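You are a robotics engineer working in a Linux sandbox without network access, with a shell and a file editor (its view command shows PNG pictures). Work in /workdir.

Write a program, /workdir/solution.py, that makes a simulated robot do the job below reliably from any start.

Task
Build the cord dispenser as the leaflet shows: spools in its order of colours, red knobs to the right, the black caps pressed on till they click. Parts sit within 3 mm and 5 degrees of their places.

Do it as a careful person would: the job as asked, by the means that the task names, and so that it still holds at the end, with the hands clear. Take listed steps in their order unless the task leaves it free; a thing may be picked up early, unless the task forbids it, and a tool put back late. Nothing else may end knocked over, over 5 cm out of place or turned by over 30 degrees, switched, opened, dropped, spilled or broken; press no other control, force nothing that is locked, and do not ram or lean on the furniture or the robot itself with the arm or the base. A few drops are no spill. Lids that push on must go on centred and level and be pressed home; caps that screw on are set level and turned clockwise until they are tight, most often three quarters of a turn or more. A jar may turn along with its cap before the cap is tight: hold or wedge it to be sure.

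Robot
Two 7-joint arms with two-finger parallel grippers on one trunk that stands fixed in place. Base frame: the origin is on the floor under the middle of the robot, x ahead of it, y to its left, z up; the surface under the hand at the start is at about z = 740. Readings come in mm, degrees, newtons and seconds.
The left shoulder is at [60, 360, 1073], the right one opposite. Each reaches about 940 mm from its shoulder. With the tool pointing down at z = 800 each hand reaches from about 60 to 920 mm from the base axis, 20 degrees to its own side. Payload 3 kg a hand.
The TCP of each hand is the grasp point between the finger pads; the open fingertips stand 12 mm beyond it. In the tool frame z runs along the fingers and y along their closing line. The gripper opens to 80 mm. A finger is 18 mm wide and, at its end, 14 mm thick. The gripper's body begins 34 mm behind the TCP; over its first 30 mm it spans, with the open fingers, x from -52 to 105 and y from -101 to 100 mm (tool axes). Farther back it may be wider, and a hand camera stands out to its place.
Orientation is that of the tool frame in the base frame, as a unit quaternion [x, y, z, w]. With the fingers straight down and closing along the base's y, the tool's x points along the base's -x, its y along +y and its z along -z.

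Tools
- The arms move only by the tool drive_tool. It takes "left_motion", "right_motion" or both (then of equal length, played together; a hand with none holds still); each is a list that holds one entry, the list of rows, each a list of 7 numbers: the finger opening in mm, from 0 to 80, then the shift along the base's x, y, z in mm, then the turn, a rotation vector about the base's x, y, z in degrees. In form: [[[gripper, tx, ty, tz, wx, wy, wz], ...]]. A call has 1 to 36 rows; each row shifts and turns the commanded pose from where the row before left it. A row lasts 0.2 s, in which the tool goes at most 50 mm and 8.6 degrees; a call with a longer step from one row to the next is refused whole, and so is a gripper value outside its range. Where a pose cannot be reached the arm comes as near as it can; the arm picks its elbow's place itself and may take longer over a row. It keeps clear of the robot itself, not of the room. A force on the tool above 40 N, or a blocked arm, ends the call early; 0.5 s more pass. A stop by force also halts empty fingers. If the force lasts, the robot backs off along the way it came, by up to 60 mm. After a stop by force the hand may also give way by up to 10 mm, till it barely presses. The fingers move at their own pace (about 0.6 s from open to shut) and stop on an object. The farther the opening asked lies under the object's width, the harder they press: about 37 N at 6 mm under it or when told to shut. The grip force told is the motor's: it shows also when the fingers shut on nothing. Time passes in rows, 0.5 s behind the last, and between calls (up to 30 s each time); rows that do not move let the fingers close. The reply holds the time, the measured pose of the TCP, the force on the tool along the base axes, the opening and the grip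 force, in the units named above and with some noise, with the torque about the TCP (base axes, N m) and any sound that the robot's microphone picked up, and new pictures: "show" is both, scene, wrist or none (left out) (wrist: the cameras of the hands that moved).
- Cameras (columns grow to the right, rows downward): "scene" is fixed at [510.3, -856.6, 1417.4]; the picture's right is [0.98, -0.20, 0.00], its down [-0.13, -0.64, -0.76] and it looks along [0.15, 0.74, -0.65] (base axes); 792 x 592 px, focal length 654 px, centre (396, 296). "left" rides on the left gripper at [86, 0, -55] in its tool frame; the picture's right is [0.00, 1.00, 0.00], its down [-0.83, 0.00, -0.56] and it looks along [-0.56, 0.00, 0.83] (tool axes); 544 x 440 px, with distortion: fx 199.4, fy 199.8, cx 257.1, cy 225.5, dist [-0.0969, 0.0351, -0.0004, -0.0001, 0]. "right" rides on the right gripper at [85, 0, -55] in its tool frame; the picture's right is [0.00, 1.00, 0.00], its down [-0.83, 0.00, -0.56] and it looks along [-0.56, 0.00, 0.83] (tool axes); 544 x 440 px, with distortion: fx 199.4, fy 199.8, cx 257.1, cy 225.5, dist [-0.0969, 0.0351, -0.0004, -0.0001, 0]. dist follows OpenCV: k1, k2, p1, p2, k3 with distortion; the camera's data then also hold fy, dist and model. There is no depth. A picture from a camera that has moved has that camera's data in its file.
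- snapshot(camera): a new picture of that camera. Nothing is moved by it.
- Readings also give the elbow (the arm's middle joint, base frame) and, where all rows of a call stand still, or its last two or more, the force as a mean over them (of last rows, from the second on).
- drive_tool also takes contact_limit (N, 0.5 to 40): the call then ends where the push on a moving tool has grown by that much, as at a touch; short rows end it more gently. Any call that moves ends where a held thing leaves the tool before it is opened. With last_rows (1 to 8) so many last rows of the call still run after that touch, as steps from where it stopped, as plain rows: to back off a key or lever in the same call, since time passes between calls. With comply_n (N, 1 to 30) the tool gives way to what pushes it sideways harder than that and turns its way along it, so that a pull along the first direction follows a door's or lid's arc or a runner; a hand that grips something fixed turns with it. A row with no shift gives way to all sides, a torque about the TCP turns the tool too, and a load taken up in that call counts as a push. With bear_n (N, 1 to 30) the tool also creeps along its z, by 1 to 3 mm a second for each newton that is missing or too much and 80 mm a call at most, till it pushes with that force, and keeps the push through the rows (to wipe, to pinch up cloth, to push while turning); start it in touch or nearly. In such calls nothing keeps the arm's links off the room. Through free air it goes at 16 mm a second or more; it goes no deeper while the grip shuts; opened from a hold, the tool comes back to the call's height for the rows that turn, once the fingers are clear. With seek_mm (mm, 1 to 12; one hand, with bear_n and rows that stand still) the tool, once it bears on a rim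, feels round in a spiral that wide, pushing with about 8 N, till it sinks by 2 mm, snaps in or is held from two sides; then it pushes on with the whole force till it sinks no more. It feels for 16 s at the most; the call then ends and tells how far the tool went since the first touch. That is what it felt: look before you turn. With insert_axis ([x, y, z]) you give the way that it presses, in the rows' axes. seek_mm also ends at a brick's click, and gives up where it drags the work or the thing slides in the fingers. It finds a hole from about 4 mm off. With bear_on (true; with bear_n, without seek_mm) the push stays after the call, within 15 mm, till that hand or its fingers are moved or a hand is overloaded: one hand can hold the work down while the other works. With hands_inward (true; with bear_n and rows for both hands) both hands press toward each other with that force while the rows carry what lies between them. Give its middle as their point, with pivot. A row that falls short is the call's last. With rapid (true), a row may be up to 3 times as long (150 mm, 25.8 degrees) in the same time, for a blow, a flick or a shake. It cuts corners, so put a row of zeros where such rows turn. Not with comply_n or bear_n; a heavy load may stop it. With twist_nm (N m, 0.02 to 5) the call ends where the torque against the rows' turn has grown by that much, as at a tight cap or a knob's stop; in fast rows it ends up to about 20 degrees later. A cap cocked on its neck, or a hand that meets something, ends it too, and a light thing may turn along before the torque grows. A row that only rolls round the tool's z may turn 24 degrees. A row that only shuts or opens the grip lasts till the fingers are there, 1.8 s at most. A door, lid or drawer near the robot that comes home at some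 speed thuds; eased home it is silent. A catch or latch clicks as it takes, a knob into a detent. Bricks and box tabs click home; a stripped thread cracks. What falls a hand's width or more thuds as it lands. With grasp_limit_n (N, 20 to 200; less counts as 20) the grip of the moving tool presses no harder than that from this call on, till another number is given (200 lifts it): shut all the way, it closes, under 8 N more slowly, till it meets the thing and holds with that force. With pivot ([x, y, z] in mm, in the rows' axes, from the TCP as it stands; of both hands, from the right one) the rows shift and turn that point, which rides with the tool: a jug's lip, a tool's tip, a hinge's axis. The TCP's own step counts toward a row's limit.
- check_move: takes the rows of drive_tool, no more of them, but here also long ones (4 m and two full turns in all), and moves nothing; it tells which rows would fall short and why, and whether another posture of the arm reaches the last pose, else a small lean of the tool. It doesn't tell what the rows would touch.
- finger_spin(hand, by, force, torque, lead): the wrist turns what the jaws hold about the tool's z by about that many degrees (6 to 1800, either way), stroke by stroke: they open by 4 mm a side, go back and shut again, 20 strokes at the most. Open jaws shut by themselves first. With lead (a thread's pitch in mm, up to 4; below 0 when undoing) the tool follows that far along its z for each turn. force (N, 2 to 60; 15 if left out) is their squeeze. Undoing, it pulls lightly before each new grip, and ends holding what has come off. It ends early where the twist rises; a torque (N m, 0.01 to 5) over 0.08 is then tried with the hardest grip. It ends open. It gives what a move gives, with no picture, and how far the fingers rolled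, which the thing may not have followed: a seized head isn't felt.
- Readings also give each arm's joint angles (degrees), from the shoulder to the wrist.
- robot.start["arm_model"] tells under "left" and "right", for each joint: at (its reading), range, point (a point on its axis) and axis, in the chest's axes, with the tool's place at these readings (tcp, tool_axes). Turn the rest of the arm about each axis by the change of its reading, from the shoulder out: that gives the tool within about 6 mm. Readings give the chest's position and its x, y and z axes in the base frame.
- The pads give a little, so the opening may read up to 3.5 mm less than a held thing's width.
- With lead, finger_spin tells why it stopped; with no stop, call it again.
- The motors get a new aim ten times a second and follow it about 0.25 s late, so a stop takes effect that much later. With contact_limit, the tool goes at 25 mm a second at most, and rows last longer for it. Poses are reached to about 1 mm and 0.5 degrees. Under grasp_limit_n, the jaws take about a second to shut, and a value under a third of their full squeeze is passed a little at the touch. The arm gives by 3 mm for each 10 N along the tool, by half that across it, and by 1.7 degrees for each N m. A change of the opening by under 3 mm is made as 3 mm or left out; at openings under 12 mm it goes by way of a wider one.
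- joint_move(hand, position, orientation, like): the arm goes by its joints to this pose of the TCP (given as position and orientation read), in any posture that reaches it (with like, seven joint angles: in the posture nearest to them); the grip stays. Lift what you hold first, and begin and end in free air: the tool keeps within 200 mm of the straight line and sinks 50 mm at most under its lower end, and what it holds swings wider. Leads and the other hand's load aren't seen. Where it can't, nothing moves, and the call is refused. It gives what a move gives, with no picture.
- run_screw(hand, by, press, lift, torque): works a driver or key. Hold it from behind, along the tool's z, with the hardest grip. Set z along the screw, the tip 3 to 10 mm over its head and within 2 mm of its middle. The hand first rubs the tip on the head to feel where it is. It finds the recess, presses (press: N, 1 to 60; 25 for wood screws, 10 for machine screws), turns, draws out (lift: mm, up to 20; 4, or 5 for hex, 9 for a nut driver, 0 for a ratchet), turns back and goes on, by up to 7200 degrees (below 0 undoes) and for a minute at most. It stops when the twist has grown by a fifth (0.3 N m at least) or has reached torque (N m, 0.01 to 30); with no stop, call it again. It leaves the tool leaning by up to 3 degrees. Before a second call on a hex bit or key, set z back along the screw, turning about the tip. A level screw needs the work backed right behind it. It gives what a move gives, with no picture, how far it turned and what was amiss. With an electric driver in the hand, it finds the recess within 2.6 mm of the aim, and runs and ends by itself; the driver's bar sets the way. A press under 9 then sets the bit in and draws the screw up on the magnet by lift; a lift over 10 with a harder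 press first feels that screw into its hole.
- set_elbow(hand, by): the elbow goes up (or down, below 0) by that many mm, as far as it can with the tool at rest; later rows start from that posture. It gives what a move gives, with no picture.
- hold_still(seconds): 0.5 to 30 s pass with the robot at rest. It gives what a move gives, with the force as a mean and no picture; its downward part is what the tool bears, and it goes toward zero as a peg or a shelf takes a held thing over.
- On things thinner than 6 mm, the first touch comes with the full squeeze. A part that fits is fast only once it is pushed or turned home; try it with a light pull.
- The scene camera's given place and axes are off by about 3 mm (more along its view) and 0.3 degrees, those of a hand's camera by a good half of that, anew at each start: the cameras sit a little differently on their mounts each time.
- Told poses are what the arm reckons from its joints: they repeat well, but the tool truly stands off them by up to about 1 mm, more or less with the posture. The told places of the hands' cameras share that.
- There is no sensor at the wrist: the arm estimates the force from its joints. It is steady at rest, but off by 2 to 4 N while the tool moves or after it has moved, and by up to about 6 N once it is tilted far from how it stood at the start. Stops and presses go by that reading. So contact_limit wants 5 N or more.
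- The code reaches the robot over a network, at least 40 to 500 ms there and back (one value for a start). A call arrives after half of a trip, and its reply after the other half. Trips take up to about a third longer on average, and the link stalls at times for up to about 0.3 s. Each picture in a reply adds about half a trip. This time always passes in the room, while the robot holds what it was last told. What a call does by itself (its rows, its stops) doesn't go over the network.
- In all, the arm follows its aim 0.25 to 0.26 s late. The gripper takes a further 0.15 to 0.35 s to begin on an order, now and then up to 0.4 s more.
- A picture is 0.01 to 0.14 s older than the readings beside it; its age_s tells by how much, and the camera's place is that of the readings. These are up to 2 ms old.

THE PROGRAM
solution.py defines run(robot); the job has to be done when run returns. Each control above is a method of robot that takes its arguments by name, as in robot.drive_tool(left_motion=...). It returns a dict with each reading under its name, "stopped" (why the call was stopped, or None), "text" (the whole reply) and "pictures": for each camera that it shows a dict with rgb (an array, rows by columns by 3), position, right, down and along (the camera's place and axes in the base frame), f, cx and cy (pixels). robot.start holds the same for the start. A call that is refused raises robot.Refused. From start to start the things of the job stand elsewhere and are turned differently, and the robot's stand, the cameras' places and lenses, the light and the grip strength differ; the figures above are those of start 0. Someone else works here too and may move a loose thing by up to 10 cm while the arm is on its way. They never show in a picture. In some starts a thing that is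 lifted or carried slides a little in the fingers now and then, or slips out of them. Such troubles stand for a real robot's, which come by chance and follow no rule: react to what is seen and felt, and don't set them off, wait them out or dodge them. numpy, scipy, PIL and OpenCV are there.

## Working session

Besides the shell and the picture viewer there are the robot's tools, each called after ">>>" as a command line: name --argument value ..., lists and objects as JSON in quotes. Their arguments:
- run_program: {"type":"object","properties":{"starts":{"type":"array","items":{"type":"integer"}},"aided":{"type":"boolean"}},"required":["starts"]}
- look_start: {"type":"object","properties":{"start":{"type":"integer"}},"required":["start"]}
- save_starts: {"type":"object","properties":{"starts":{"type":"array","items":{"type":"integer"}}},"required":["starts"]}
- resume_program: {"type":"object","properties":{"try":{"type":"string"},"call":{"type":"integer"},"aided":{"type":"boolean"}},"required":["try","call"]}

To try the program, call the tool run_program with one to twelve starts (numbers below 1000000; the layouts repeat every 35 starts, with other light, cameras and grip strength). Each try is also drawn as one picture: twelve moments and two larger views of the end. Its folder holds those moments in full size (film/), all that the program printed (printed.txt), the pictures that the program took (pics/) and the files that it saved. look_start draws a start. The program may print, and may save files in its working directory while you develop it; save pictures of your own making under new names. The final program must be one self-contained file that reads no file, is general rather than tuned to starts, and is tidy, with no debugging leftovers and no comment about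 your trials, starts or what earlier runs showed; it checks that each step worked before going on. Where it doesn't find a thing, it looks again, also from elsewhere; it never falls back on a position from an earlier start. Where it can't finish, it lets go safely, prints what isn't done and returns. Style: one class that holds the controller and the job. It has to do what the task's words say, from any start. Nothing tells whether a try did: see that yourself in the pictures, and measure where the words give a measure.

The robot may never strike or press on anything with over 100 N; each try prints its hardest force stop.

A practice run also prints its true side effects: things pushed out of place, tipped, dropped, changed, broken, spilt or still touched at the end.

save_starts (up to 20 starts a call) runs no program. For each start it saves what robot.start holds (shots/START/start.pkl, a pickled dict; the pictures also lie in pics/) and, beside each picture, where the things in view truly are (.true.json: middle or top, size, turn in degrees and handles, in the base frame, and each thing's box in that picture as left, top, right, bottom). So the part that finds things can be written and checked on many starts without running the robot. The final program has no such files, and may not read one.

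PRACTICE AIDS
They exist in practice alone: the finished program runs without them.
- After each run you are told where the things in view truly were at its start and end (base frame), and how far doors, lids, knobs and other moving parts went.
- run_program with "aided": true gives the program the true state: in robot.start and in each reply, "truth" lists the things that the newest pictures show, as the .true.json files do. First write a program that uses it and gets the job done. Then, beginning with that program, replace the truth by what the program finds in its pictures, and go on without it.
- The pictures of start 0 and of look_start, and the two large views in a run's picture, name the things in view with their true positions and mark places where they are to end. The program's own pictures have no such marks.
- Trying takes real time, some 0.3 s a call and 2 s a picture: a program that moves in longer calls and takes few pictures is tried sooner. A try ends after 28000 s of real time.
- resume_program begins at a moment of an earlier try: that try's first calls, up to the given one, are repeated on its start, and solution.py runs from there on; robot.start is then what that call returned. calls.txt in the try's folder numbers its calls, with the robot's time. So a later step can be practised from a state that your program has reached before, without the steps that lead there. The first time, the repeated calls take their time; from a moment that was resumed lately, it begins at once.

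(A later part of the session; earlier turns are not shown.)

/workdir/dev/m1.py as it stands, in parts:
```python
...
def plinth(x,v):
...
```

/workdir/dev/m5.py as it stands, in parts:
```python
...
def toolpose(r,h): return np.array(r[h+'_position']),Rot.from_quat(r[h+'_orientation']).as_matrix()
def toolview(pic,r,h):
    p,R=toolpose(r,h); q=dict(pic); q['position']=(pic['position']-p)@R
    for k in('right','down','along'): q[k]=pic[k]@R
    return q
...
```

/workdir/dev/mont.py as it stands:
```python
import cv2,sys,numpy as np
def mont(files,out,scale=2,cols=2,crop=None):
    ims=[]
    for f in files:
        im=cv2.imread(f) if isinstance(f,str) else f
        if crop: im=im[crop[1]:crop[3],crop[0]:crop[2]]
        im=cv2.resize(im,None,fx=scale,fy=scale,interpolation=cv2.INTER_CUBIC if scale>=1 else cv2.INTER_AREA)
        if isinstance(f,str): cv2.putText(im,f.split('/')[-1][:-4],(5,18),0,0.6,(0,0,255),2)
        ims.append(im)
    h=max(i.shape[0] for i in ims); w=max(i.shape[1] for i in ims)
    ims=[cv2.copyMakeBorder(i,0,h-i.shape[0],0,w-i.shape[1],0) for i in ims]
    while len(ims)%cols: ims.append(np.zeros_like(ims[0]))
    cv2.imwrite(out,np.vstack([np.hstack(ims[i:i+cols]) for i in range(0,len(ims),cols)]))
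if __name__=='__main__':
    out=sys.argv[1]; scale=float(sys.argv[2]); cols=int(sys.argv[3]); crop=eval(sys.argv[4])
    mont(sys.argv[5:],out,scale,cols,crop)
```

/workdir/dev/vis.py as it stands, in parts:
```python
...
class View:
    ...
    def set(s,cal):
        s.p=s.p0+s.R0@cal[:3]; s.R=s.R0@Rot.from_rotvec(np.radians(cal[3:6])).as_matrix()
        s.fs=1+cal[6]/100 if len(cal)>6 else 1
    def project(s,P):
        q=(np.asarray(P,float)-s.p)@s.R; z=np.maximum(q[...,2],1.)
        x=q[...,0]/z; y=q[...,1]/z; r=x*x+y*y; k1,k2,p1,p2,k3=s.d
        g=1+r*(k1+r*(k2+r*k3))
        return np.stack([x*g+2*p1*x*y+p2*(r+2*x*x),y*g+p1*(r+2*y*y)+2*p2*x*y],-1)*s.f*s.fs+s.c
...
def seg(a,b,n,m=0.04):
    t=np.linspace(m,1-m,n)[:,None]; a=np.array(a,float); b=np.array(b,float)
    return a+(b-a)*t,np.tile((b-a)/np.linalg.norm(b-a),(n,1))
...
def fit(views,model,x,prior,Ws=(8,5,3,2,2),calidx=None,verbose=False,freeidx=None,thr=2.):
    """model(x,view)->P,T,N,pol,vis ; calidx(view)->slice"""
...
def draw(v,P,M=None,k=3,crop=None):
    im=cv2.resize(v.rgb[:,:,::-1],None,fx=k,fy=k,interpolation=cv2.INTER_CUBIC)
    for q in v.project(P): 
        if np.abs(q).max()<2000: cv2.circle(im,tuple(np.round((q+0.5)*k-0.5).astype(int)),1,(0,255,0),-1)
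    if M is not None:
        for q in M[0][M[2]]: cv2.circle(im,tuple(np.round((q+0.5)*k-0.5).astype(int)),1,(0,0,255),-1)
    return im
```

>>> run_program --starts '[5,17,23]' --aided true

```text
start 5: the program ran to its end; ended at 59 s after 36 calls; force stops 0; side effects: none; picture: runs/008_start5/film.png
truly, at the start (base frame, mm): dispenser plinth middle [713.0, -107.0, 757.0], turned -86.0 degrees; dispenser cheek middle [797.0, -320.0, 781.0], turned -93.0 degrees; dispenser cheek middle [792.0, -399.0, 781.0], turned -93.0 degrees; cherry cord spool middle [767.0, 130.0, 765.0], turned 0.0 degrees; tangerine cord spool middle [705.0, 210.0, 765.0], turned 0.0 degrees; canary cord spool middle [829.0, 130.0, 765.0], turned 0.0 degrees; fern cord spool middle [705.0, 130.0, 765.0], turned 0.0 degrees; cobalt cord spool middle [829.0, 210.0, 765.0], turned 0.0 degrees; iris cord spool middle [767.0, 210.0, 765.0], turned 0.0 degrees; spool rod middle [644.0, -352.0, 767.0], turned 177.0 degrees; spool rod middle [699.0, -355.0, 767.0], turned 177.0 degrees; rod cap middle [644.0, 210.0, 761.0], turned 180.0 degrees; rod cap middle [644.0, 130.0, 761.0], turned 180.0 degrees; rod board middle [739.0, -356.0, 753.0], turned -93.0 degrees; spool board middle [740.0, 170.0, 749.0], turned -90.0 degrees; spool pack middle [622.0, 425.0, 759.0], turned -95.0 degrees
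truly, at the end (base frame, mm): dispenser plinth middle [713.0, -107.0, 757.0], turned -86.0 degrees; dispenser cheek middle [797.0, -320.0, 781.0], turned -93.0 degrees; dispenser cheek middle [792.0, -399.0, 781.0], turned -93.0 degrees; cherry cord spool middle [767.0, 130.0, 765.0], turned 0.0 degrees; tangerine cord spool middle [705.0, 210.0, 765.0], turned 0.0 degrees; canary cord spool middle [829.0, 130.0, 765.0], turned 0.0 degrees; fern cord spool middle [705.0, 130.0, 765.0], turned 0.0 degrees; cobalt cord spool middle [829.0, 210.0, 765.0], turned 0.0 degrees; iris cord spool middle [767.0, 210.0, 765.0], turned 0.0 degrees; spool rod middle [644.0, -352.0, 767.0], turned 177.0 degrees; spool rod middle [699.0, -355.0, 767.0], turned 177.0 degrees; rod cap middle [644.0, 210.0, 761.0], turned 180.0 degrees; rod cap middle [644.0, 130.0, 761.0], turned 180.0 degrees; rod board middle [739.0, -356.0, 753.0], turned -93.0 degrees; leaflet middle [990.0, -93.0, 873.0], turned -89.0 degrees; spool board middle [740.0, 170.0, 749.0], turned -90.0 degrees

start 17: the program ran to its end; ended at 59 s after 36 calls; force stops 0; side effects: none; picture: runs/008_start17/film.png
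truly, at the start (base frame, mm): dispenser plinth middle [711.0, -98.0, 757.0], turned -77.0 degrees; dispenser cheek middle [775.0, -307.0, 781.0], turned -81.0 degrees; dispenser cheek middle [788.0, -386.0, 781.0], turned -81.0 degrees; cherry cord spool middle [765.0, 125.0, 765.0], turned -3.0 degrees; tangerine cord spool middle [707.0, 208.0, 765.0], turned -3.0 degrees; canary cord spool middle [827.0, 122.0, 765.0], turned -3.0 degrees; fern cord spool middle [703.0, 128.0, 765.0], turned -3.0 degrees; cobalt cord spool middle [831.0, 202.0, 765.0], turned -3.0 degrees; iris cord spool middle [769.0, 205.0, 765.0], turned -3.0 degrees; spool rod middle [633.0, -370.0, 767.0], turned -171.0 degrees; spool rod middle [687.0, -362.0, 767.0], turned -171.0 degrees; rod cap middle [647.0, 211.0, 761.0], turned 177.0 degrees; rod cap middle [643.0, 131.0, 761.0], turned 177.0 degrees; spool board middle [741.0, 167.0, 749.0], turned -93.0 degrees; rod board middle [727.0, -354.0, 753.0], turned -81.0 degrees; spool pack middle [622.0, 425.0, 759.0], turned -95.0 degrees
truly, at the end (base frame, mm): dispenser plinth middle [711.0, -98.0, 757.0], turned -77.0 degrees; dispenser cheek middle [775.0, -307.0, 781.0], turned -81.0 degrees; dispenser cheek middle [788.0, -386.0, 781.0], turned -81.0 degrees; cherry cord spool middle [765.0, 125.0, 765.0], turned -3.0 degrees; tangerine cord spool middle [707.0, 208.0, 765.0], turned -3.0 degrees; canary cord spool middle [827.0, 122.0, 765.0], turned -3.0 degrees; fern cord spool middle [703.0, 128.0, 765.0], turned -3.0 degrees; cobalt cord spool middle [831.0, 202.0, 765.0], turned -3.0 degrees; iris cord spool middle [769.0, 205.0, 765.0], turned -3.0 degrees; spool rod middle [633.0, -370.0, 767.0], turned -171.0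 degrees; spool rod middle [687.0, -362.0, 767.0], turned -171.0 degrees; rod cap middle [647.0, 211.0, 761.0], turned 177.0 degrees; rod cap middle [643.0, 131.0, 761.0], turned 177.0 degrees; rod board middle [727.0, -354.0, 753.0], turned -81.0 degrees; spool board middle [741.0, 167.0, 749.0], turned -93.0 degrees; leaflet middle [1016.0, -71.0, 873.0], turned -93.0 degrees

start 23: the program ran to its end; ended at 53 s after 32 calls; force stops 0; side effects: none; picture: runs/008_start23/film.png
truly, at the start (base frame, mm): dispenser plinth middle [702.0, -139.0, 757.0], turned -91.0 degrees; dispenser cheek middle [774.0, -336.0, 781.0], turned -76.0 degrees; dispenser cheek middle [793.0, -413.0, 781.0], turned -76.0 degrees; cherry cord spool middle [767.0, 80.0, 765.0], turned 0.0 degrees; tangerine cord spool middle [705.0, 160.0, 765.0], turned 0.0 degrees; canary cord spool middle [829.0, 80.0, 765.0], turned 0.0 degrees; fern cord spool middle [705.0, 80.0, 765.0], turned 0.0 degrees; cobalt cord spool middle [829.0, 160.0, 765.0], turned 0.0 degrees; iris cord spool middle [767.0, 160.0, 765.0], turned 0.0 degrees; spool rod middle [637.0, -412.0, 767.0], turned -166.0 degrees; spool rod middle [691.0, -399.0, 767.0], turned -166.0 degrees; rod cap middle [644.0, 160.0, 761.0], turned 180.0 degrees; rod cap middle [644.0, 80.0, 761.0], turned 180.0 degrees; spool board middle [740.0, 120.0, 749.0], turned -90.0 degrees; spool pack middle [622.0, 375.0, 759.0], turned -95.0 degrees; spool pack middle [710.0, 375.0, 759.0], turned -84.0 degrees
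truly, at the end (base frame, mm): dispenser plinth middle [702.0, -139.0, 757.0], turned -91.0 degrees; dispenser cheek middle [774.0, -336.0, 781.0], turned -76.0 degrees; dispenser cheek middle [793.0, -413.0, 781.0], turned -76.0 degrees; cherry cord spool middle [767.0, 80.0, 765.0], turned 0.0 degrees; tangerine cord spool middle [705.0, 160.0, 765.0], turned 0.0 degrees; canary cord spool middle [829.0, 80.0, 765.0], turned 0.0 degrees; fern cord spool middle [705.0, 80.0, 765.0], turned 0.0 degrees; cobalt cord spool middle [829.0, 160.0, 765.0], turned 0.0 degrees; iris cord spool middle [767.0, 160.0, 765.0], turned 0.0 degrees; spool rod middle [637.0, -412.0, 767.0], turned -166.0 degrees; spool rod middle [691.0, -399.0, 767.0], turned -166.0 degrees; spool board middle [740.0, 120.0, 749.0], turned -90.0 degrees; rod board middle [730.0, -388.0, 753.0], turned -76.0 degrees; leaflet middle [1008.0, -165.0, 873.0], turned -88.0 degrees; calculator middle [350.0, -630.0, 810.0], turned 174.0 degrees; rubber stamp middle [380.0, -750.0, 839.0], turned -172.0 degrees
```

```bash
cd /workdir; python3 - <<'E'
import pickle,sys
sys.path.insert(0,'dev')
from m5 import *
for st in(5,23):
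  d=pickle.load(open(f'runs/008_start{st}/data.pkl','rb'))
  for e in d:
    h=e['h']; q=toolview(e['pic'],e['read'],h); p,R=toolpose(e['read'],h); print(st,h,q['position'],'yaw',np.degrees(np.arctan2(-R[1,0],-R[0,0])).round(),p-e['p0'], [t['centre'] for t in e['read']['truth'] if 'plinth' in t['name']])
E
```

```text
5 right [ 85.8    0.13 -55.4 ] yaw -0.0 [-0.6 -0.2  0.7] [[713.0, -107.0, 757.0]]
5 right [ 85.57   0.41 -55.48] yaw 0.0 [-0.1  0.4 -0.1] [[713.0, -107.0, 757.0]]
5 right [ 85.1    1.06 -55.34] yaw 45.0 [-0.1  0.2 -0.1] [[713.0, -107.0, 757.0]]
5 right [ 84.62   0.36 -55.22] yaw 90.0 [-0.1  0.1 -0.1] [[713.0, -107.0, 757.0]]
5 right [ 84.43   0.87 -54.89] yaw 90.0 [ 0.9 -1.9 -0.9] [[713.0, -107.0, 757.0]]
5 right [ 84.73   0.49 -55.38] yaw 90.0 [-0.1  0.   0.2] [[713.0, -107.0, 757.0]]
5 right [ 84.31   0.31 -55.19] yaw 130.0 [ 0.   0.1 -0.1] [[713.0, -107.0, 757.0]]
5 right [ 84.29  -0.47 -55.47] yaw 180.0 [0.  0.1 0. ] [[713.0, -107.0, 757.0]]
5 right [ 84.84   0.95 -54.96] yaw 60.0 [-0.3  0.3 -0.1] [[713.0, -107.0, 757.0]]
5 right [ 85.88  -0.18 -55.22] yaw -45.0 [ 0.1 -0.2  0.2] [[713.0, -107.0, 757.0]]
5 right [ 86.13  -0.73 -55.13] yaw -80.0 [ 0.1 -0.4 -0.2] [[713.0, -107.0, 757.0]]
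5 right [ 85.6    0.69 -55.  ] yaw -0.0 [ 0.1  0.1 -0.1] [[713.0, -107.0, 757.0]]
5 left [ 84.54  -1.14 -55.1 ] yaw 0.0 [0.1 0.9 0.5] [[713.0, -107.0, 757.0]]
5 left [ 83.97  -0.76 -54.82] yaw -45.0 [ 0.1  0.3 -0.2] [[713.0, -107.0, 757.0]]
5 left [ 83.77   0.52 -54.99] yaw -90.0 [-0.6  0.   0.5] [[713.0, -107.0, 757.0]]
5 left [ 83.83  -0.04 -54.95] yaw -90.0 [0.  0.1 0.1] [[713.0, -107.0, 757.0]]
5 left [ 84.51  -0.95 -55.11] yaw -45.0 [0.4 0.4 0.5] [[713.0, -107.0, 757.0]]
23 right [ 85.1  -0.5 -55.1] yaw -0.0 [0.  0.1 0. ] [[702.0, -139.0, 757.0]]
23 right [ 84.67  -0.67 -55.15] yaw -0.0 [ 0.1  0.2 -0.3] [[702.0, -139.0, 757.0]]
23 right [ 85.18  -0.63 -55.06] yaw 45.0 [ 0.  -1.  -0.5] [[702.0, -139.0, 757.0]]
23 right [ 85.42  -0.08 -54.82] yaw 90.0 [0.1 0.2 0.1] [[702.0, -139.0, 757.0]]
23 right [ 85.45   0.1  -55.53] yaw 90.0 [ 1.  -0.1  0.1] [[702.0, -139.0, 757.0]]
23 right [ 85.59   0.18 -54.98] yaw 90.0 [-0.1 -0.2 -0.2] [[702.0, -139.0, 757.0]]
23 right [ 85.68   0.4  -55.19] yaw 130.0 [-0.2  0.1 -0.1] [[702.0, -139.0, 757.0]]
23 right [ 85.19   0.46 -55.27] yaw -180.0 [0.5 0.3 0. ] [[702.0, -139.0, 757.0]]
23 right [ 85.33  -0.45 -55.21] yaw 60.0 [-0.2  0.4 -0.3] [[702.0, -139.0, 757.0]]
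23 right [ 84.51  -0.34 -55.29] yaw -45.0 [0.1 0.1 0.4] [[702.0, -139.0, 757.0]]
23 right [ 84.47   0.03 -55.05] yaw -80.0 [ 0.   0.  -0.2] [[702.0, -139.0, 757.0]]
23 right [ 85.09  -0.71 -55.37] yaw -0.0 [ 0.1 -0.1 -0.1] [[702.0, -139.0, 757.0]]
23 left [ 84.61   0.98 -55.02] yaw -0.0 [ 0.2  0.  -0.1] [[702.0, -139.0, 757.0]]
23 left [ 85.39   0.73 -55.04] yaw -45.0 [ 0.  -0.1  0.1] [[702.0, -139.0, 757.0]]
23 left [ 85.97   0.49 -55.46] yaw -90.0 [-0.2 -0.1  0. ] [[702.0, -139.0, 757.0]]
```

```bash
cd /workdir; cat > dev/m6.py <<'E'
import pickle,sys
sys.path.insert(0,'dev')
import vis
from vis import *
from m1 import plinth
from mont import mont
np.set_printoptions(precision=2,suppress=True,linewidth=200)
RC=np.array([[0,1,0],[-0.8271,0,-0.5621],[-0.5621,0,0.8271]]).T
u,_,vt=np.linalg.svd(RC); RC=u@vt; PC=np.array([85,0,-55.])
def toolview(pic,w):
    q=dict(pic); q['position']=PC; q['right'],q['down'],q['along']=RC.T; v=View(q); v.w=w; v.kind='pad'; return v
def worldview(e):
    v=View(e['pic']); v.p0=np.array(e['read'][e['h']+'_position'])+v.R0@RC.T@PC; v.set(np.zeros(6)); v.kind='pl'; return v
def pads(x,v):
    w,zt,zb,yo,w2,yo2,w3=x[:7]; out=[]; h=v.w/2
    def add(a,b,N,n,m): 
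        P,T=seg(a,b,n,m); out.append((P,T,np.tile(np.array(N,float),(n,1)),np.ones(n),np.ones(n,bool)))
    for s in(1,-1):
        add([w3,s*(h+1),zt],[w3,s*(h+yo2),zt],[0,0,1],6,0.2)
        add([w3,s*(h+yo2),zt],[w,s*(h+yo),zb],[0,s,0],8,0.15)
        add([w,s*(h+yo),zb],[-w2,s*(h+yo),zb],[0,s,0],8,0.15)
        add([-w2,s*(h+1),zb],[-w2,s*(h+yo),zb],[-1,0,0],6,0.2)
    return [np.concatenate(a) for a in zip(*out)]
def init(v,g):
    best=None
    for dx in (-3,0,3):
        for dy in(-3,0,3):
            x,sd,M=fit([v],pads,np.r_[g,dx,dy,0,0,0,0],[0]*7+[3,3,5,0,0,0],(6,4,2),lambda v:slice(7,13))
            sc=(M[0][3]*M[0][2]*(np.abs(((v.project(pads(x,v)[0])-M[0][0])*M[0][1]).sum(1))<0.7)).sum()
            if best is None or sc>best[0]: best=(sc,x)
    return best[1][7:]
if __name__=='__main__':
  f0=vis.free
  vis.free=lambda uv: np.ones(len(uv),bool)
  g=np.array([8.75,12,-6,10,8.75,10,8.75]); V=[]; X=list(g); pr=[0,0,3,3,0,3,0]
  for st in(0,14,15,3):
    d=pickle.load(open(f'runs/007_start{st}/data.pkl','rb'))
    for h in('left','right'):
        vs=[toolview(e['pic'],w) for e,w in zip([e for e in d if e['h']==h],(80,50,20))]
        for v in vs: v.k=len(X)
        X+=list(init(vs[0],g)); pr+=[30,30,30,.2,.2,.2]; V+=vs
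  x,sd,M=fit(V,pads,X,pr,(3,2,2),lambda v:slice(v.k,v.k+6),True); print(x[:7],sd[:7]); print(x[7:].reshape(-1,6)); g=x[:7]
  pickle.dump(g,open('w/pads.pkl','wb'))
  mont([draw(V[i],pads(x,V[i])[0],M[i],4)[1060:1380,560:1540] for i in (6,8)],'w/a.png',1,1)
  for st in(5,17,23):
    d=pickle.load(open(f'runs/008_start{st}/data.pkl','rb'))
    for h in('right','left'):
      E=[e for e in d if e['h']==h]; t=[x for x in E[0]['read']['truth'] if x['name']=='dispenser plinth'][0]
      vis.free=f0
      for mode in 'ab':
        V=[worldview(e) if mode=='b' else View(e['pic']) for e in E]
        x=[t['centre'][0],t['centre'][1],t['yaw'],184,128,767,740.5,68.5,78.7,51.3]+[0]*7
        x,sd,M=fit(V,plinth,x,[5,5,3,0,0,5,0,0,0,0,3,3,3,.5,.5,.5,0],(12,8,5,3),lambda v:slice(10,17))
        x,sd,M=fit(V,plinth,x,[5,5,3,1,1,5,5,1,1,1,3,3,3,.5,.5,.5,0],(3,2,2),lambda v:slice(10,17),True)
        print(st,h,mode,x[:3]-[t['centre'][0],t['centre'][1],t['yaw']],x[3:10],x[10:16])
      vis.free=lambda uv: np.ones(len(uv),bool)
      vs=[toolview(e['pic'],80) for e in E]; c=init(vs[3%len(vs)],g); c[3:]=x[13:16]
      y,sd,M=fit(vs,pads,np.r_[g,c],[0]*7+[30,30,30,0,0,0],(2,2),lambda v:slice(7,13)); print('      pads',y[7:10],'diff',y[7:10]-x[10:13])
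E
python3 dev/m6.py
```

```text
n 1021 med|r| 0.169
[ 8.75 12.   -5.68  8.01  8.75  9.48  8.75] [0.   0.   0.08 0.02 0.   0.03 0.  ]
[[-3.04  3.21 -1.42  0.12 -0.07  0.05]
 [ 2.    0.24  3.54  0.22 -0.04  0.22]
 [ 0.6   0.76  4.62  0.08  0.07  0.05]
 [-0.9   1.95 -3.37  0.11  0.08 -0.01]
 [ 1.83  1.54  0.71  0.1   0.05  0.01]
 [-0.68 -1.61  1.54  0.14 -0.02 -0.16]
 [-0.51  2.72  1.87  0.07 -0.05  0.07]
 [ 0.71  1.86 -2.82  0.05 -0.03 -0.04]]
n 1821 med|r| 0.16
5 right a [-0.47  0.28 -0.17] [183.53 127.47 768.4  743.14  68.15  78.35  51.46] [-1.5   1.03 -1.51 -0.19 -0.08 -0.08]
n 1821 med|r| 0.167
5 right b [ 0.18 -0.3  -0.06] [183.81 127.68 767.8  742.46  68.24  78.52  51.58] [-1.62  0.93 -1.59 -0.16 -0.02 -0.18]
      pads [-1.66  1.38 -0.8 ] diff [-0.04  0.45  0.78]
n 744 med|r| 0.228
5 left a [ 0.34 -1.11  0.5 ] [183.49 127.55 768.06 742.24  68.5   79.96  51.48] [-0.51 -2.16 -1.56 -0.47  0.42 -0.16]
n 736 med|r| 0.213
5 left b [ 0.15  0.01 -0.05] [183.39 127.44 766.77 740.9   68.55  79.91  51.32] [ 0.91 -3.02 -0.62 -0.47  0.02  0.21]
      pads [ 1.05 -1.65 -0.33] diff [0.14 1.37 0.28]
n 1735 med|r| 0.216
17 right a [-0.92  0.43  0.22] [184.12 127.87 767.38 741.87  68.58  78.79  51.51] [ 1.53 -0.77 -0.02 -0.06  0.2  -0.04]
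n 1726 med|r| 0.192
17 right b [-0.33 -0.05  0.16] [184.18 127.84 767.46 741.49  68.63  78.84  51.49] [ 1.54 -0.68 -0.35 -0.08  0.2   0.01]
      pads [ 1.47 -0.09  0.67] diff [-0.07  0.59  1.02]
n 750 med|r| 0.162
17 left a [-0.18 -1.15  0.45] [184.21 127.91 769.08 743.32  68.5   80.51  51.64] [-1.93 -0.53  0.29 -0.22  0.44 -0.3 ]
n 750 med|r| 0.132
17 left b [-0.42 -0.09 -0.01] [183.53 127.48 768.63 743.02  68.21  80.2   51.52] [-1.2  -0.97  1.32 -0.24  0.19  0.09]
      pads [-1.02 -0.74  2.59] diff [0.17 0.24 1.27]
n 1803 med|r| 0.181
23 right a [ 0.04 -0.37  0.47] [184.34 128.07 768.06 742.81  68.49  78.74  51.74] [-1.15  0.82 -2.71 -0.09  0.37 -0.09]
n 1811 med|r| 0.171
23 right b [-0.09  0.25  0.51] [183.79 127.78 767.78 742.59  68.3   78.55  51.56] [-1.12  0.87 -2.14 -0.05  0.37 -0.14]
      pads [-0.92  1.34 -1.56] diff [0.2  0.47 0.57]
n 448 med|r| 0.177
23 left a [ 0.64  0.98 -0.53] [183.84 127.51 767.72 741.78  68.52  79.89  51.3 ] [ 2.13  0.11 -2.   -0.31 -0.63  0.54]
n 447 med|r| 0.169
23 left b [0.05 0.12 0.86] [183.67 127.46 766.97 740.85  68.59  79.96  51.38] [-1.6  -0.59 -1.81 -0.36  0.51 -0.26]
      pads [-1.36  1.12 -1.81] diff [ 0.24  1.71 -0.01]
```

View /workdir/w/a.png

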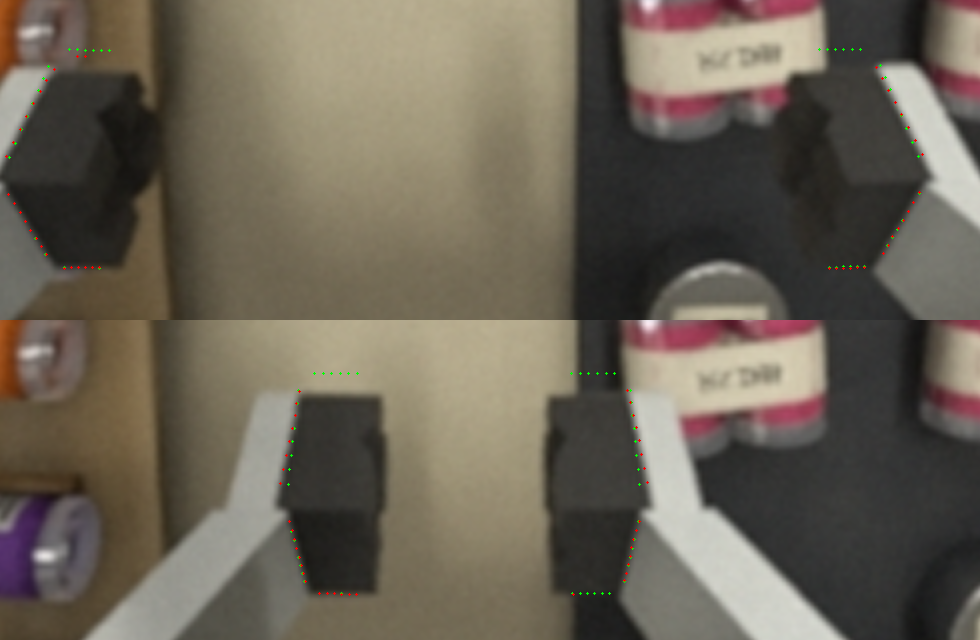

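```bash
cd /workdir; cat > dev/m7.py <<'E'
import pickle,sys
sys.path.insert(0,'dev')
import vis
from m6 import *
f0=vis.free
def fr(uv): return f0(uv) if len(uv)!=56 else np.ones(56,bool)
vis.free=fr
g=np.array([8.75,9.0,-5.7,8,8.75,9.3,8.75]); pg=[184,128,767.5,741.5,68.4,78.7,51.5]
X=list(g)+pg; pr=[0,3,3,3,1,3,0]+[1,1,2,2,1,1,1]; V=[]; T=[]
def model(x,v):
    if v.kind=='pad': return pads(x,v)
    return plinth(np.r_[x[v.j:v.j+3],x[7:9],x[9:11]+x[v.j+3],x[11:14]],v)
for st in(0,14,15,3):
    d=pickle.load(open(f'runs/007_start{st}/data.pkl','rb'))
    for h in('left','right'):
        vs=[toolview(e['pic'],w) for e,w in zip([e for e in d if e['h']==h],(80,50,20))]
        for v in vs: v.k=len(X)
        X+=list(init(vs[0],g)); pr+=[30,30,30,.2,.2,.2]; V+=vs
n0=len(X)
for st in(5,17,23):
    d=pickle.load(open(f'runs/008_start{st}/data.pkl','rb'))
    for h in('right','left'):
        E=[e for e in d if e['h']==h]; t=[x for x in E[0]['read']['truth'] if x['name']=='dispenser plinth'][0]
        ws=[worldview(e) for e in E]; vs=[toolview(e['pic'],80) for e in E[::2]]
        for v in ws+vs: v.k=len(X); v.j=len(X)+6
        X+=list(init(vs[1],g))+[t['centre'][0],t['centre'][1],t['yaw'],0]; pr+=[30,30,30,.3,.3,.3,.5,.5,1,.5]; V+=ws+vs; T.append([t['centre'][0],t['centre'][1],t['yaw'],0])
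x,sd,M=fit(V,model,X,pr,(4,3,2),lambda v:slice(v.k,v.k+6),True)
print(x[:14],sd[:14]); print(x[14:n0].reshape(-1,6).mean(0)); y=x[n0:].reshape(-1,10); y[:,6:]-=T; print(y)
pickle.dump(x[:7],open('w/pads.pkl','wb'))
E
time python3 dev/m7.py
```

```text
n 10169 med|r| 0.186
[  8.75   9.55  -4.26   9.23  10.72   9.2    8.75 182.97 127.07 767.99 742.32  68.39  80.01  51.26] [0.   0.05 0.05 0.02 0.04 0.02 0.   0.06 0.04 0.2  0.21 0.03 0.02 0.02]
[ 0.02  0.45  0.33 -0.05 -0.01  0.02]
[[-1.79  0.91 -0.98 -0.17  0.04 -0.21  0.16 -0.34 -0.01  0.02]
 [ 1.28 -2.27 -0.66 -0.44 -0.09  0.11  0.12 -0.15 -0.04 -0.46]
 [ 1.45 -0.72  0.52 -0.12  0.22  0.01 -0.29 -0.07  0.16 -0.32]
 [-0.99 -1.41  2.33 -0.28  0.16 -0.04 -0.31 -0.18  0.09  0.21]
 [-0.72  0.95 -1.73 -0.05  0.27 -0.14 -0.12  0.11  0.47  0.18]
 [-0.32  0.51 -2.04 -0.4   0.08 -0.   -0.05 -0.01  0.36  0.46]]
real	0m14.287s
user	0m14.715s
sys	0m0.292s
```

```bash
cd /workdir; for G in 1.6 2.2; do sed "s/^import vis$/import vis\n_i=vis.View.__init__\ndef _n(s,pic,cal=None):\n    _i(s,pic,cal); s.img=vis.cv2.GaussianBlur((255*(pic['rgb']\/255.)**$G).astype('float32'),(0,0),0.6)\nvis.View.__init__=_n/" dev/m7.py > dev/m7b.py; echo $G; python3 dev/m7b.py; done
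```

```text
1.6
n 9986 med|r| 0.154
[  8.75   9.56  -4.37   9.35  10.83   9.31   8.75 183.29 127.29 768.03 742.25  68.21  80.32  51.43] [0.   0.04 0.05 0.02 0.04 0.02 0.   0.05 0.04 0.2  0.21 0.03 0.02 0.02]
[ 0.02  0.5   0.19 -0.05 -0.01  0.04]
[[-1.75  0.96 -1.2  -0.15  0.02 -0.2   0.16 -0.31 -0.02 -0.01]
 [ 1.37 -2.02 -0.75 -0.36 -0.13  0.14  0.05 -0.18 -0.08 -0.42]
 [ 1.45 -0.56  0.38 -0.06  0.22  0.01 -0.33 -0.05  0.18 -0.29]
 [-0.87 -1.31  2.13 -0.23  0.11 -0.   -0.37 -0.17  0.02  0.18]
 [-0.79  0.95 -1.92 -0.05  0.3  -0.16 -0.12  0.21  0.49  0.18]
 [-0.28  0.71 -2.26 -0.32  0.06  0.02 -0.09  0.05  0.32  0.44]]
2.2
n 9470 med|r| 0.135
[  8.75   9.57  -4.44   9.44  10.93   9.39   8.75 183.55 127.49 768.03 742.2   68.23  80.5   51.55] [0.   0.05 0.05 0.02 0.04 0.02 0.   0.06 0.04 0.2  0.21 0.03 0.03 0.03]
[ 0.02  0.57  0.12 -0.03 -0.    0.05]
[[-1.74  1.   -1.34 -0.14  0.02 -0.19  0.16 -0.28 -0.02 -0.01]
 [ 1.4  -1.83 -0.82 -0.27 -0.14  0.15 -0.   -0.18 -0.1  -0.4 ]
 [ 1.46 -0.44  0.29 -0.01  0.22  0.01 -0.35 -0.03  0.18 -0.26]
 [-0.88 -1.18  2.02 -0.17  0.11  0.01 -0.39 -0.15  0.01  0.15]
 [-0.81  0.99 -2.08 -0.03  0.3  -0.17 -0.12  0.24  0.49  0.17]
 [-0.26  0.84 -2.42 -0.27  0.05  0.02 -0.13  0.04  0.29  0.44]]
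```

```bash
cd /workdir; ls; ls runs dev; cat dev/base.py; cat dev/vis.py
```

```text
dev
pics
runs
shots
solution.py
start0
w
dev:
__pycache__
base.py
m1.py
m2.py
m3.py
m4.py
m5.py
m6.py
m7.py
m7b.py
mont.py
vis.py

runs:
003_start0
004_start0
004_start14
004_start15
005_start0
006_start0
007_start0
007_start14
007_start15
007_start3
008_start17
008_start23
008_start5
import numpy as np
from scipy.spatial.transform import Rotation as Rot
DOWN=np.diag([-1.,1,-1])
CAM_P=np.array([85.5,0,-55.]); CAM_A=np.array([-0.5635,0,0.826])
def rz(a): return Rot.from_euler('z',a,degrees=True).as_matrix()
def ry(a): return Rot.from_euler('y',a,degrees=True).as_matrix()
def rx(a): return Rot.from_euler('x',a,degrees=True).as_matrix()
def ori(yaw=0,pitch=0,roll=0):
    # pitch>0: fingers lean away from the camera side (outward); pitch<0: camera looks more straight down
    return rz(yaw)@ry(-pitch)@rx(roll)@DOWN
class B:
    def __init__(s,robot):
        s.r=robot; s.last=robot.start; s.grip={'left':80.,'right':80.}
        for h in s.grip: s.grip[h]=min(80.,float(s.last[h+'_grip_width']))
    def pose(s,h):
        return np.array(s.last[h+'_position'],float),Rot.from_quat(s.last[h+'_orientation']).as_matrix()
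    def drive(s,**k):
        s.last=s.r.drive_tool(**k)
        if s.last['stopped']: print('STOP',s.last['stopped'])
        return s.last
    def go(s,h,p,R=None,g=None,step=45,astep=8,**k):
        p0,R0=s.pose(h)
        if R is None: R=R0
        if g is not None: s.grip[h]=g
        d=np.array(p,float)-p0; w=np.degrees(Rot.from_matrix(R@R0.T).as_rotvec())
        n=int(max(1,np.ceil(np.linalg.norm(d)/step),np.ceil(np.linalg.norm(w)/astep)))
        row=[float(s.grip[h])]+list(map(float,d/n))+list(map(float,w/n))
        while n>0:
            m=min(n,36); n-=m
            r=s.drive(**{h+'_motion':[[row]*m]},**k)
            if r['stopped']: break
        p1,R1=s.pose(h)
        return r
    def rel(s,h,d,**k):
        return s.go(h,s.pose(h)[0]+np.array(d,float),**k)
    def look(s,h,t,dist,R,**k):
        p=np.array(t,float)-R@(CAM_A*dist+CAM_P)
        s.go(h,p,R,**k)
        print(h,'look',np.round(p),'err',np.round(s.pose(h)[0]-p,1),s.last[h+'_joint angles'])
        return s.snap(h)
    def snap(s,h):
        r=s.r.snapshot(camera=h)
        return r['pictures'][h]
    def st(s,h,tag=''):
        l=s.last
        print(tag,h,'t',l['time_s'],'p',l[h+'_position'],'F',l[h+'_force'],'M',l[h+'_moment'],'w',l[h+'_grip_width'],'gf',l[h+'_finger_force'],'stop',l['stopped'])
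SH={'left':np.array([60,360,1073.]),'right':np.array([60,-360,1073.])}
def stretch(h,p,R):
    z=R[:,2]; v=np.array(p,float)-207*z-SH[h]; a=v@z; rho=np.linalg.norm(v-a*z)
    return np.hypot(rho-88,a)
def truth(r,name):
    return [t for t in r['truth']['things'] if t['name']==name] if isinstance(r['truth'],dict) else [t for t in r['truth'] if t['name']==name]
import numpy as np,cv2
from scipy.spatial.transform import Rotation as Rot
from base import rz,rx,ry
class View:
    def __init__(s,pic,cal=None):
        s.rgb=pic['rgb']; s.img=cv2.GaussianBlur(pic['rgb'].astype(np.float32),(0,0),0.6)
        R=np.array([pic['right'],pic['down'],pic['along']],float).T
        u,_,vt=np.linalg.svd(R); s.R0=u@vt; s.p0=np.array(pic['position'],float)
        s.f=np.array([pic['f'],pic.get('fy',pic['f'])]); s.c=np.array([pic['cx'],pic['cy']])
        s.d=np.array(pic.get('dist',np.zeros(5)),float); s.set(np.zeros(6) if cal is None else cal)
    def set(s,cal):
        s.p=s.p0+s.R0@cal[:3]; s.R=s.R0@Rot.from_rotvec(np.radians(cal[3:6])).as_matrix()
        s.fs=1+cal[6]/100 if len(cal)>6 else 1
    def project(s,P):
        q=(np.asarray(P,float)-s.p)@s.R; z=np.maximum(q[...,2],1.)
        x=q[...,0]/z; y=q[...,1]/z; r=x*x+y*y; k1,k2,p1,p2,k3=s.d
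        g=1+r*(k1+r*(k2+r*k3))
        return np.stack([x*g+2*p1*x*y+p2*(r+2*x*x),y*g+p1*(r+2*y*y)+2*p2*x*y],-1)*s.f*s.fs+s.c
    def ray(s,uv):
        uv=np.asarray(uv,float); m=(uv-s.c)/s.f/s.fs; x,y=m[...,0].copy(),m[...,1].copy(); k1,k2,p1,p2,k3=s.d
        for _ in range(25):
            r=x*x+y*y; g=1+r*(k1+r*(k2+r*k3))
            x,y=(m[...,0]-2*p1*x*y-p2*(r+2*x*x))/g,(m[...,1]-p1*(r+2*y*y)-2*p2*x*y)/g
        d=np.stack([x,y,np.ones_like(x)],-1)@s.R.T
        return d/np.linalg.norm(d,axis=-1,keepdims=True)
    def onplane(s,uv,z,n=(0,0,1)):
        d=s.ray(uv); n=np.array(n,float)
        return s.p+d*((z-s.p@n)/(d@n))[...,None]
    def sample(s,uv,img=None):
        img=s.img if img is None else img
        sh=uv.shape[:-1]; m=uv.reshape(sh[0],-1,2).astype(np.float32)
        o=cv2.remap(img,m[...,0],m[...,1],cv2.INTER_LINEAR,borderMode=cv2.BORDER_REPLICATE)
        return o.reshape(sh+img.shape[2:])
    def ortho(s,O,U,V,ur,vr,res=0.2):
        a=np.arange(ur[0],ur[1],res); b=np.arange(vr[0],vr[1],res)
        P=np.array(O)+a[None,:,None]*np.array(U)+b[:,None,None]*np.array(V)
        uv=s.project(P).astype(np.float32)
        return cv2.remap(s.rgb,uv[...,0],uv[...,1],cv2.INTER_CUBIC)
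def free(uv):
    u,v=uv[...,0],uv[...,1]
    ok=(u>4)&(u<539)&(v>4)&(v<355)
    du=np.abs(u-260)
    ok&=~((v>266)&(du>62)&(du<115+(v-266)*1.1))
    return ok
def seg(a,b,n,m=0.04):
    t=np.linspace(m,1-m,n)[:,None]; a=np.array(a,float); b=np.array(b,float)
    return a+(b-a)*t,np.tile((b-a)/np.linalg.norm(b-a),(n,1))
def measure(v,P,T,N,pol,W,thr=2.,chan=None):
    """P points, T tangents, N outward dirs (3D); pol +1: brighter outward"""
    uv=v.project(P); t=v.project(P+T*0.5)-uv; t/=np.linalg.norm(t,axis=1,keepdims=True)+1e-9
    n=np.stack([-t[:,1],t[:,0]],1); sg=np.sign(((v.project(P+N*0.5)-uv)*n).sum(1)); n*=sg[:,None]
    k=np.arange(-W-2,W+2.01,0.5); a=np.array([-1.5,0,1.5])
    G=uv[:,None,None]+k[None,:,None,None]*n[:,None,None]+a[None,None,:,None]*t[:,None,None]
    I=v.sample(G).mean(2)
    D=I[:,2:]-I[:,:-2]; kk=k[1:-1]
    g=D@np.array(chan if chan is not None else [1/3]*3)
    g=np.where(pol[:,None]==0,np.linalg.norm(D,axis=2)/1.7,g*pol[:,None])
    pk=np.zeros_like(g,bool); pk[:,1:-1]=(g[:,1:-1]>=g[:,:-2])&(g[:,1:-1]>g[:,2:])
    sc=np.where(pk&(np.abs(kk)<=W),g*np.exp(-0.5*(kk/(W*0.8))**2),0); i=np.clip(sc.argmax(1),1,len(kk)-2); r=np.arange(len(P))
    a_,b_,c_=g[r,i-1],g[r,i],g[r,i+1]; off=kk[i]+0.25*(a_-c_)/np.minimum(a_-2*b_+c_,-1e-6)
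    ok=(sc[r,i]>0)&(b_>thr)&free(uv)
    return uv+off[:,None]*n,n,ok,b_
def fit(views,model,x,prior,Ws=(8,5,3,2,2),calidx=None,verbose=False,freeidx=None,thr=2.):
    """model(x,view)->P,T,N,pol,vis ; calidx(view)->slice"""
    x=np.array(x,float); x0=x.copy(); prior=np.array(prior,float)
    idx=np.where(prior>0)[0]
    def setc(x):
        if calidx is not None:
            for v in views: v.set(x[calidx(v)])
    for W in Ws:
        setc(x); M=[]
        for v in views:
            P,T,N,pol,vis=model(x,v); m,n,ok,g=measure(v,P,T,N,pol,W,thr); M.append((m,n,ok&vis,g))
        def res(x):
            setc(x); return np.concatenate([((v.project(model(x,v)[0])-m)*n).sum(1)[ok] for v,(m,n,ok,g) in zip(views,M)])
        gs=np.concatenate([g[ok] for m,n,ok,g in M])
        for it in range(3):
            r=res(x)
            if it==0: J=np.stack([(res(x+np.eye(len(x))[j]*0.02)-r)/0.02 for j in idx],1)
            sc=max(0.25,W/5); w=1/(1+(r/sc)**2)*np.minimum(gs/10,1)/0.3**2
            H=J.T@(J*w[:,None])+np.diag(1/prior[idx]**2)
            x[idx]-=np.linalg.solve(H,J.T@(w*r)+(x-x0)[idx]/prior[idx]**2)
    r=res(x); sd=np.zeros(len(x)); sd[idx]=np.sqrt(np.diag(np.linalg.inv(H)))
    if verbose: print('n',len(r),'med|r|',np.median(np.abs(r)).round(3))
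    return x,sd,M
def draw(v,P,M=None,k=3,crop=None):
    im=cv2.resize(v.rgb[:,:,::-1],None,fx=k,fy=k,interpolation=cv2.INTER_CUBIC)
    for q in v.project(P): 
        if np.abs(q).max()<2000: cv2.circle(im,tuple(np.round((q+0.5)*k-0.5).astype(int)),1,(0,255,0),-1)
    if M is not None:
        for q in M[0][M[2]]: cv2.circle(im,tuple(np.round((q+0.5)*k-0.5).astype(int)),1,(0,0,255),-1)
    return im
```

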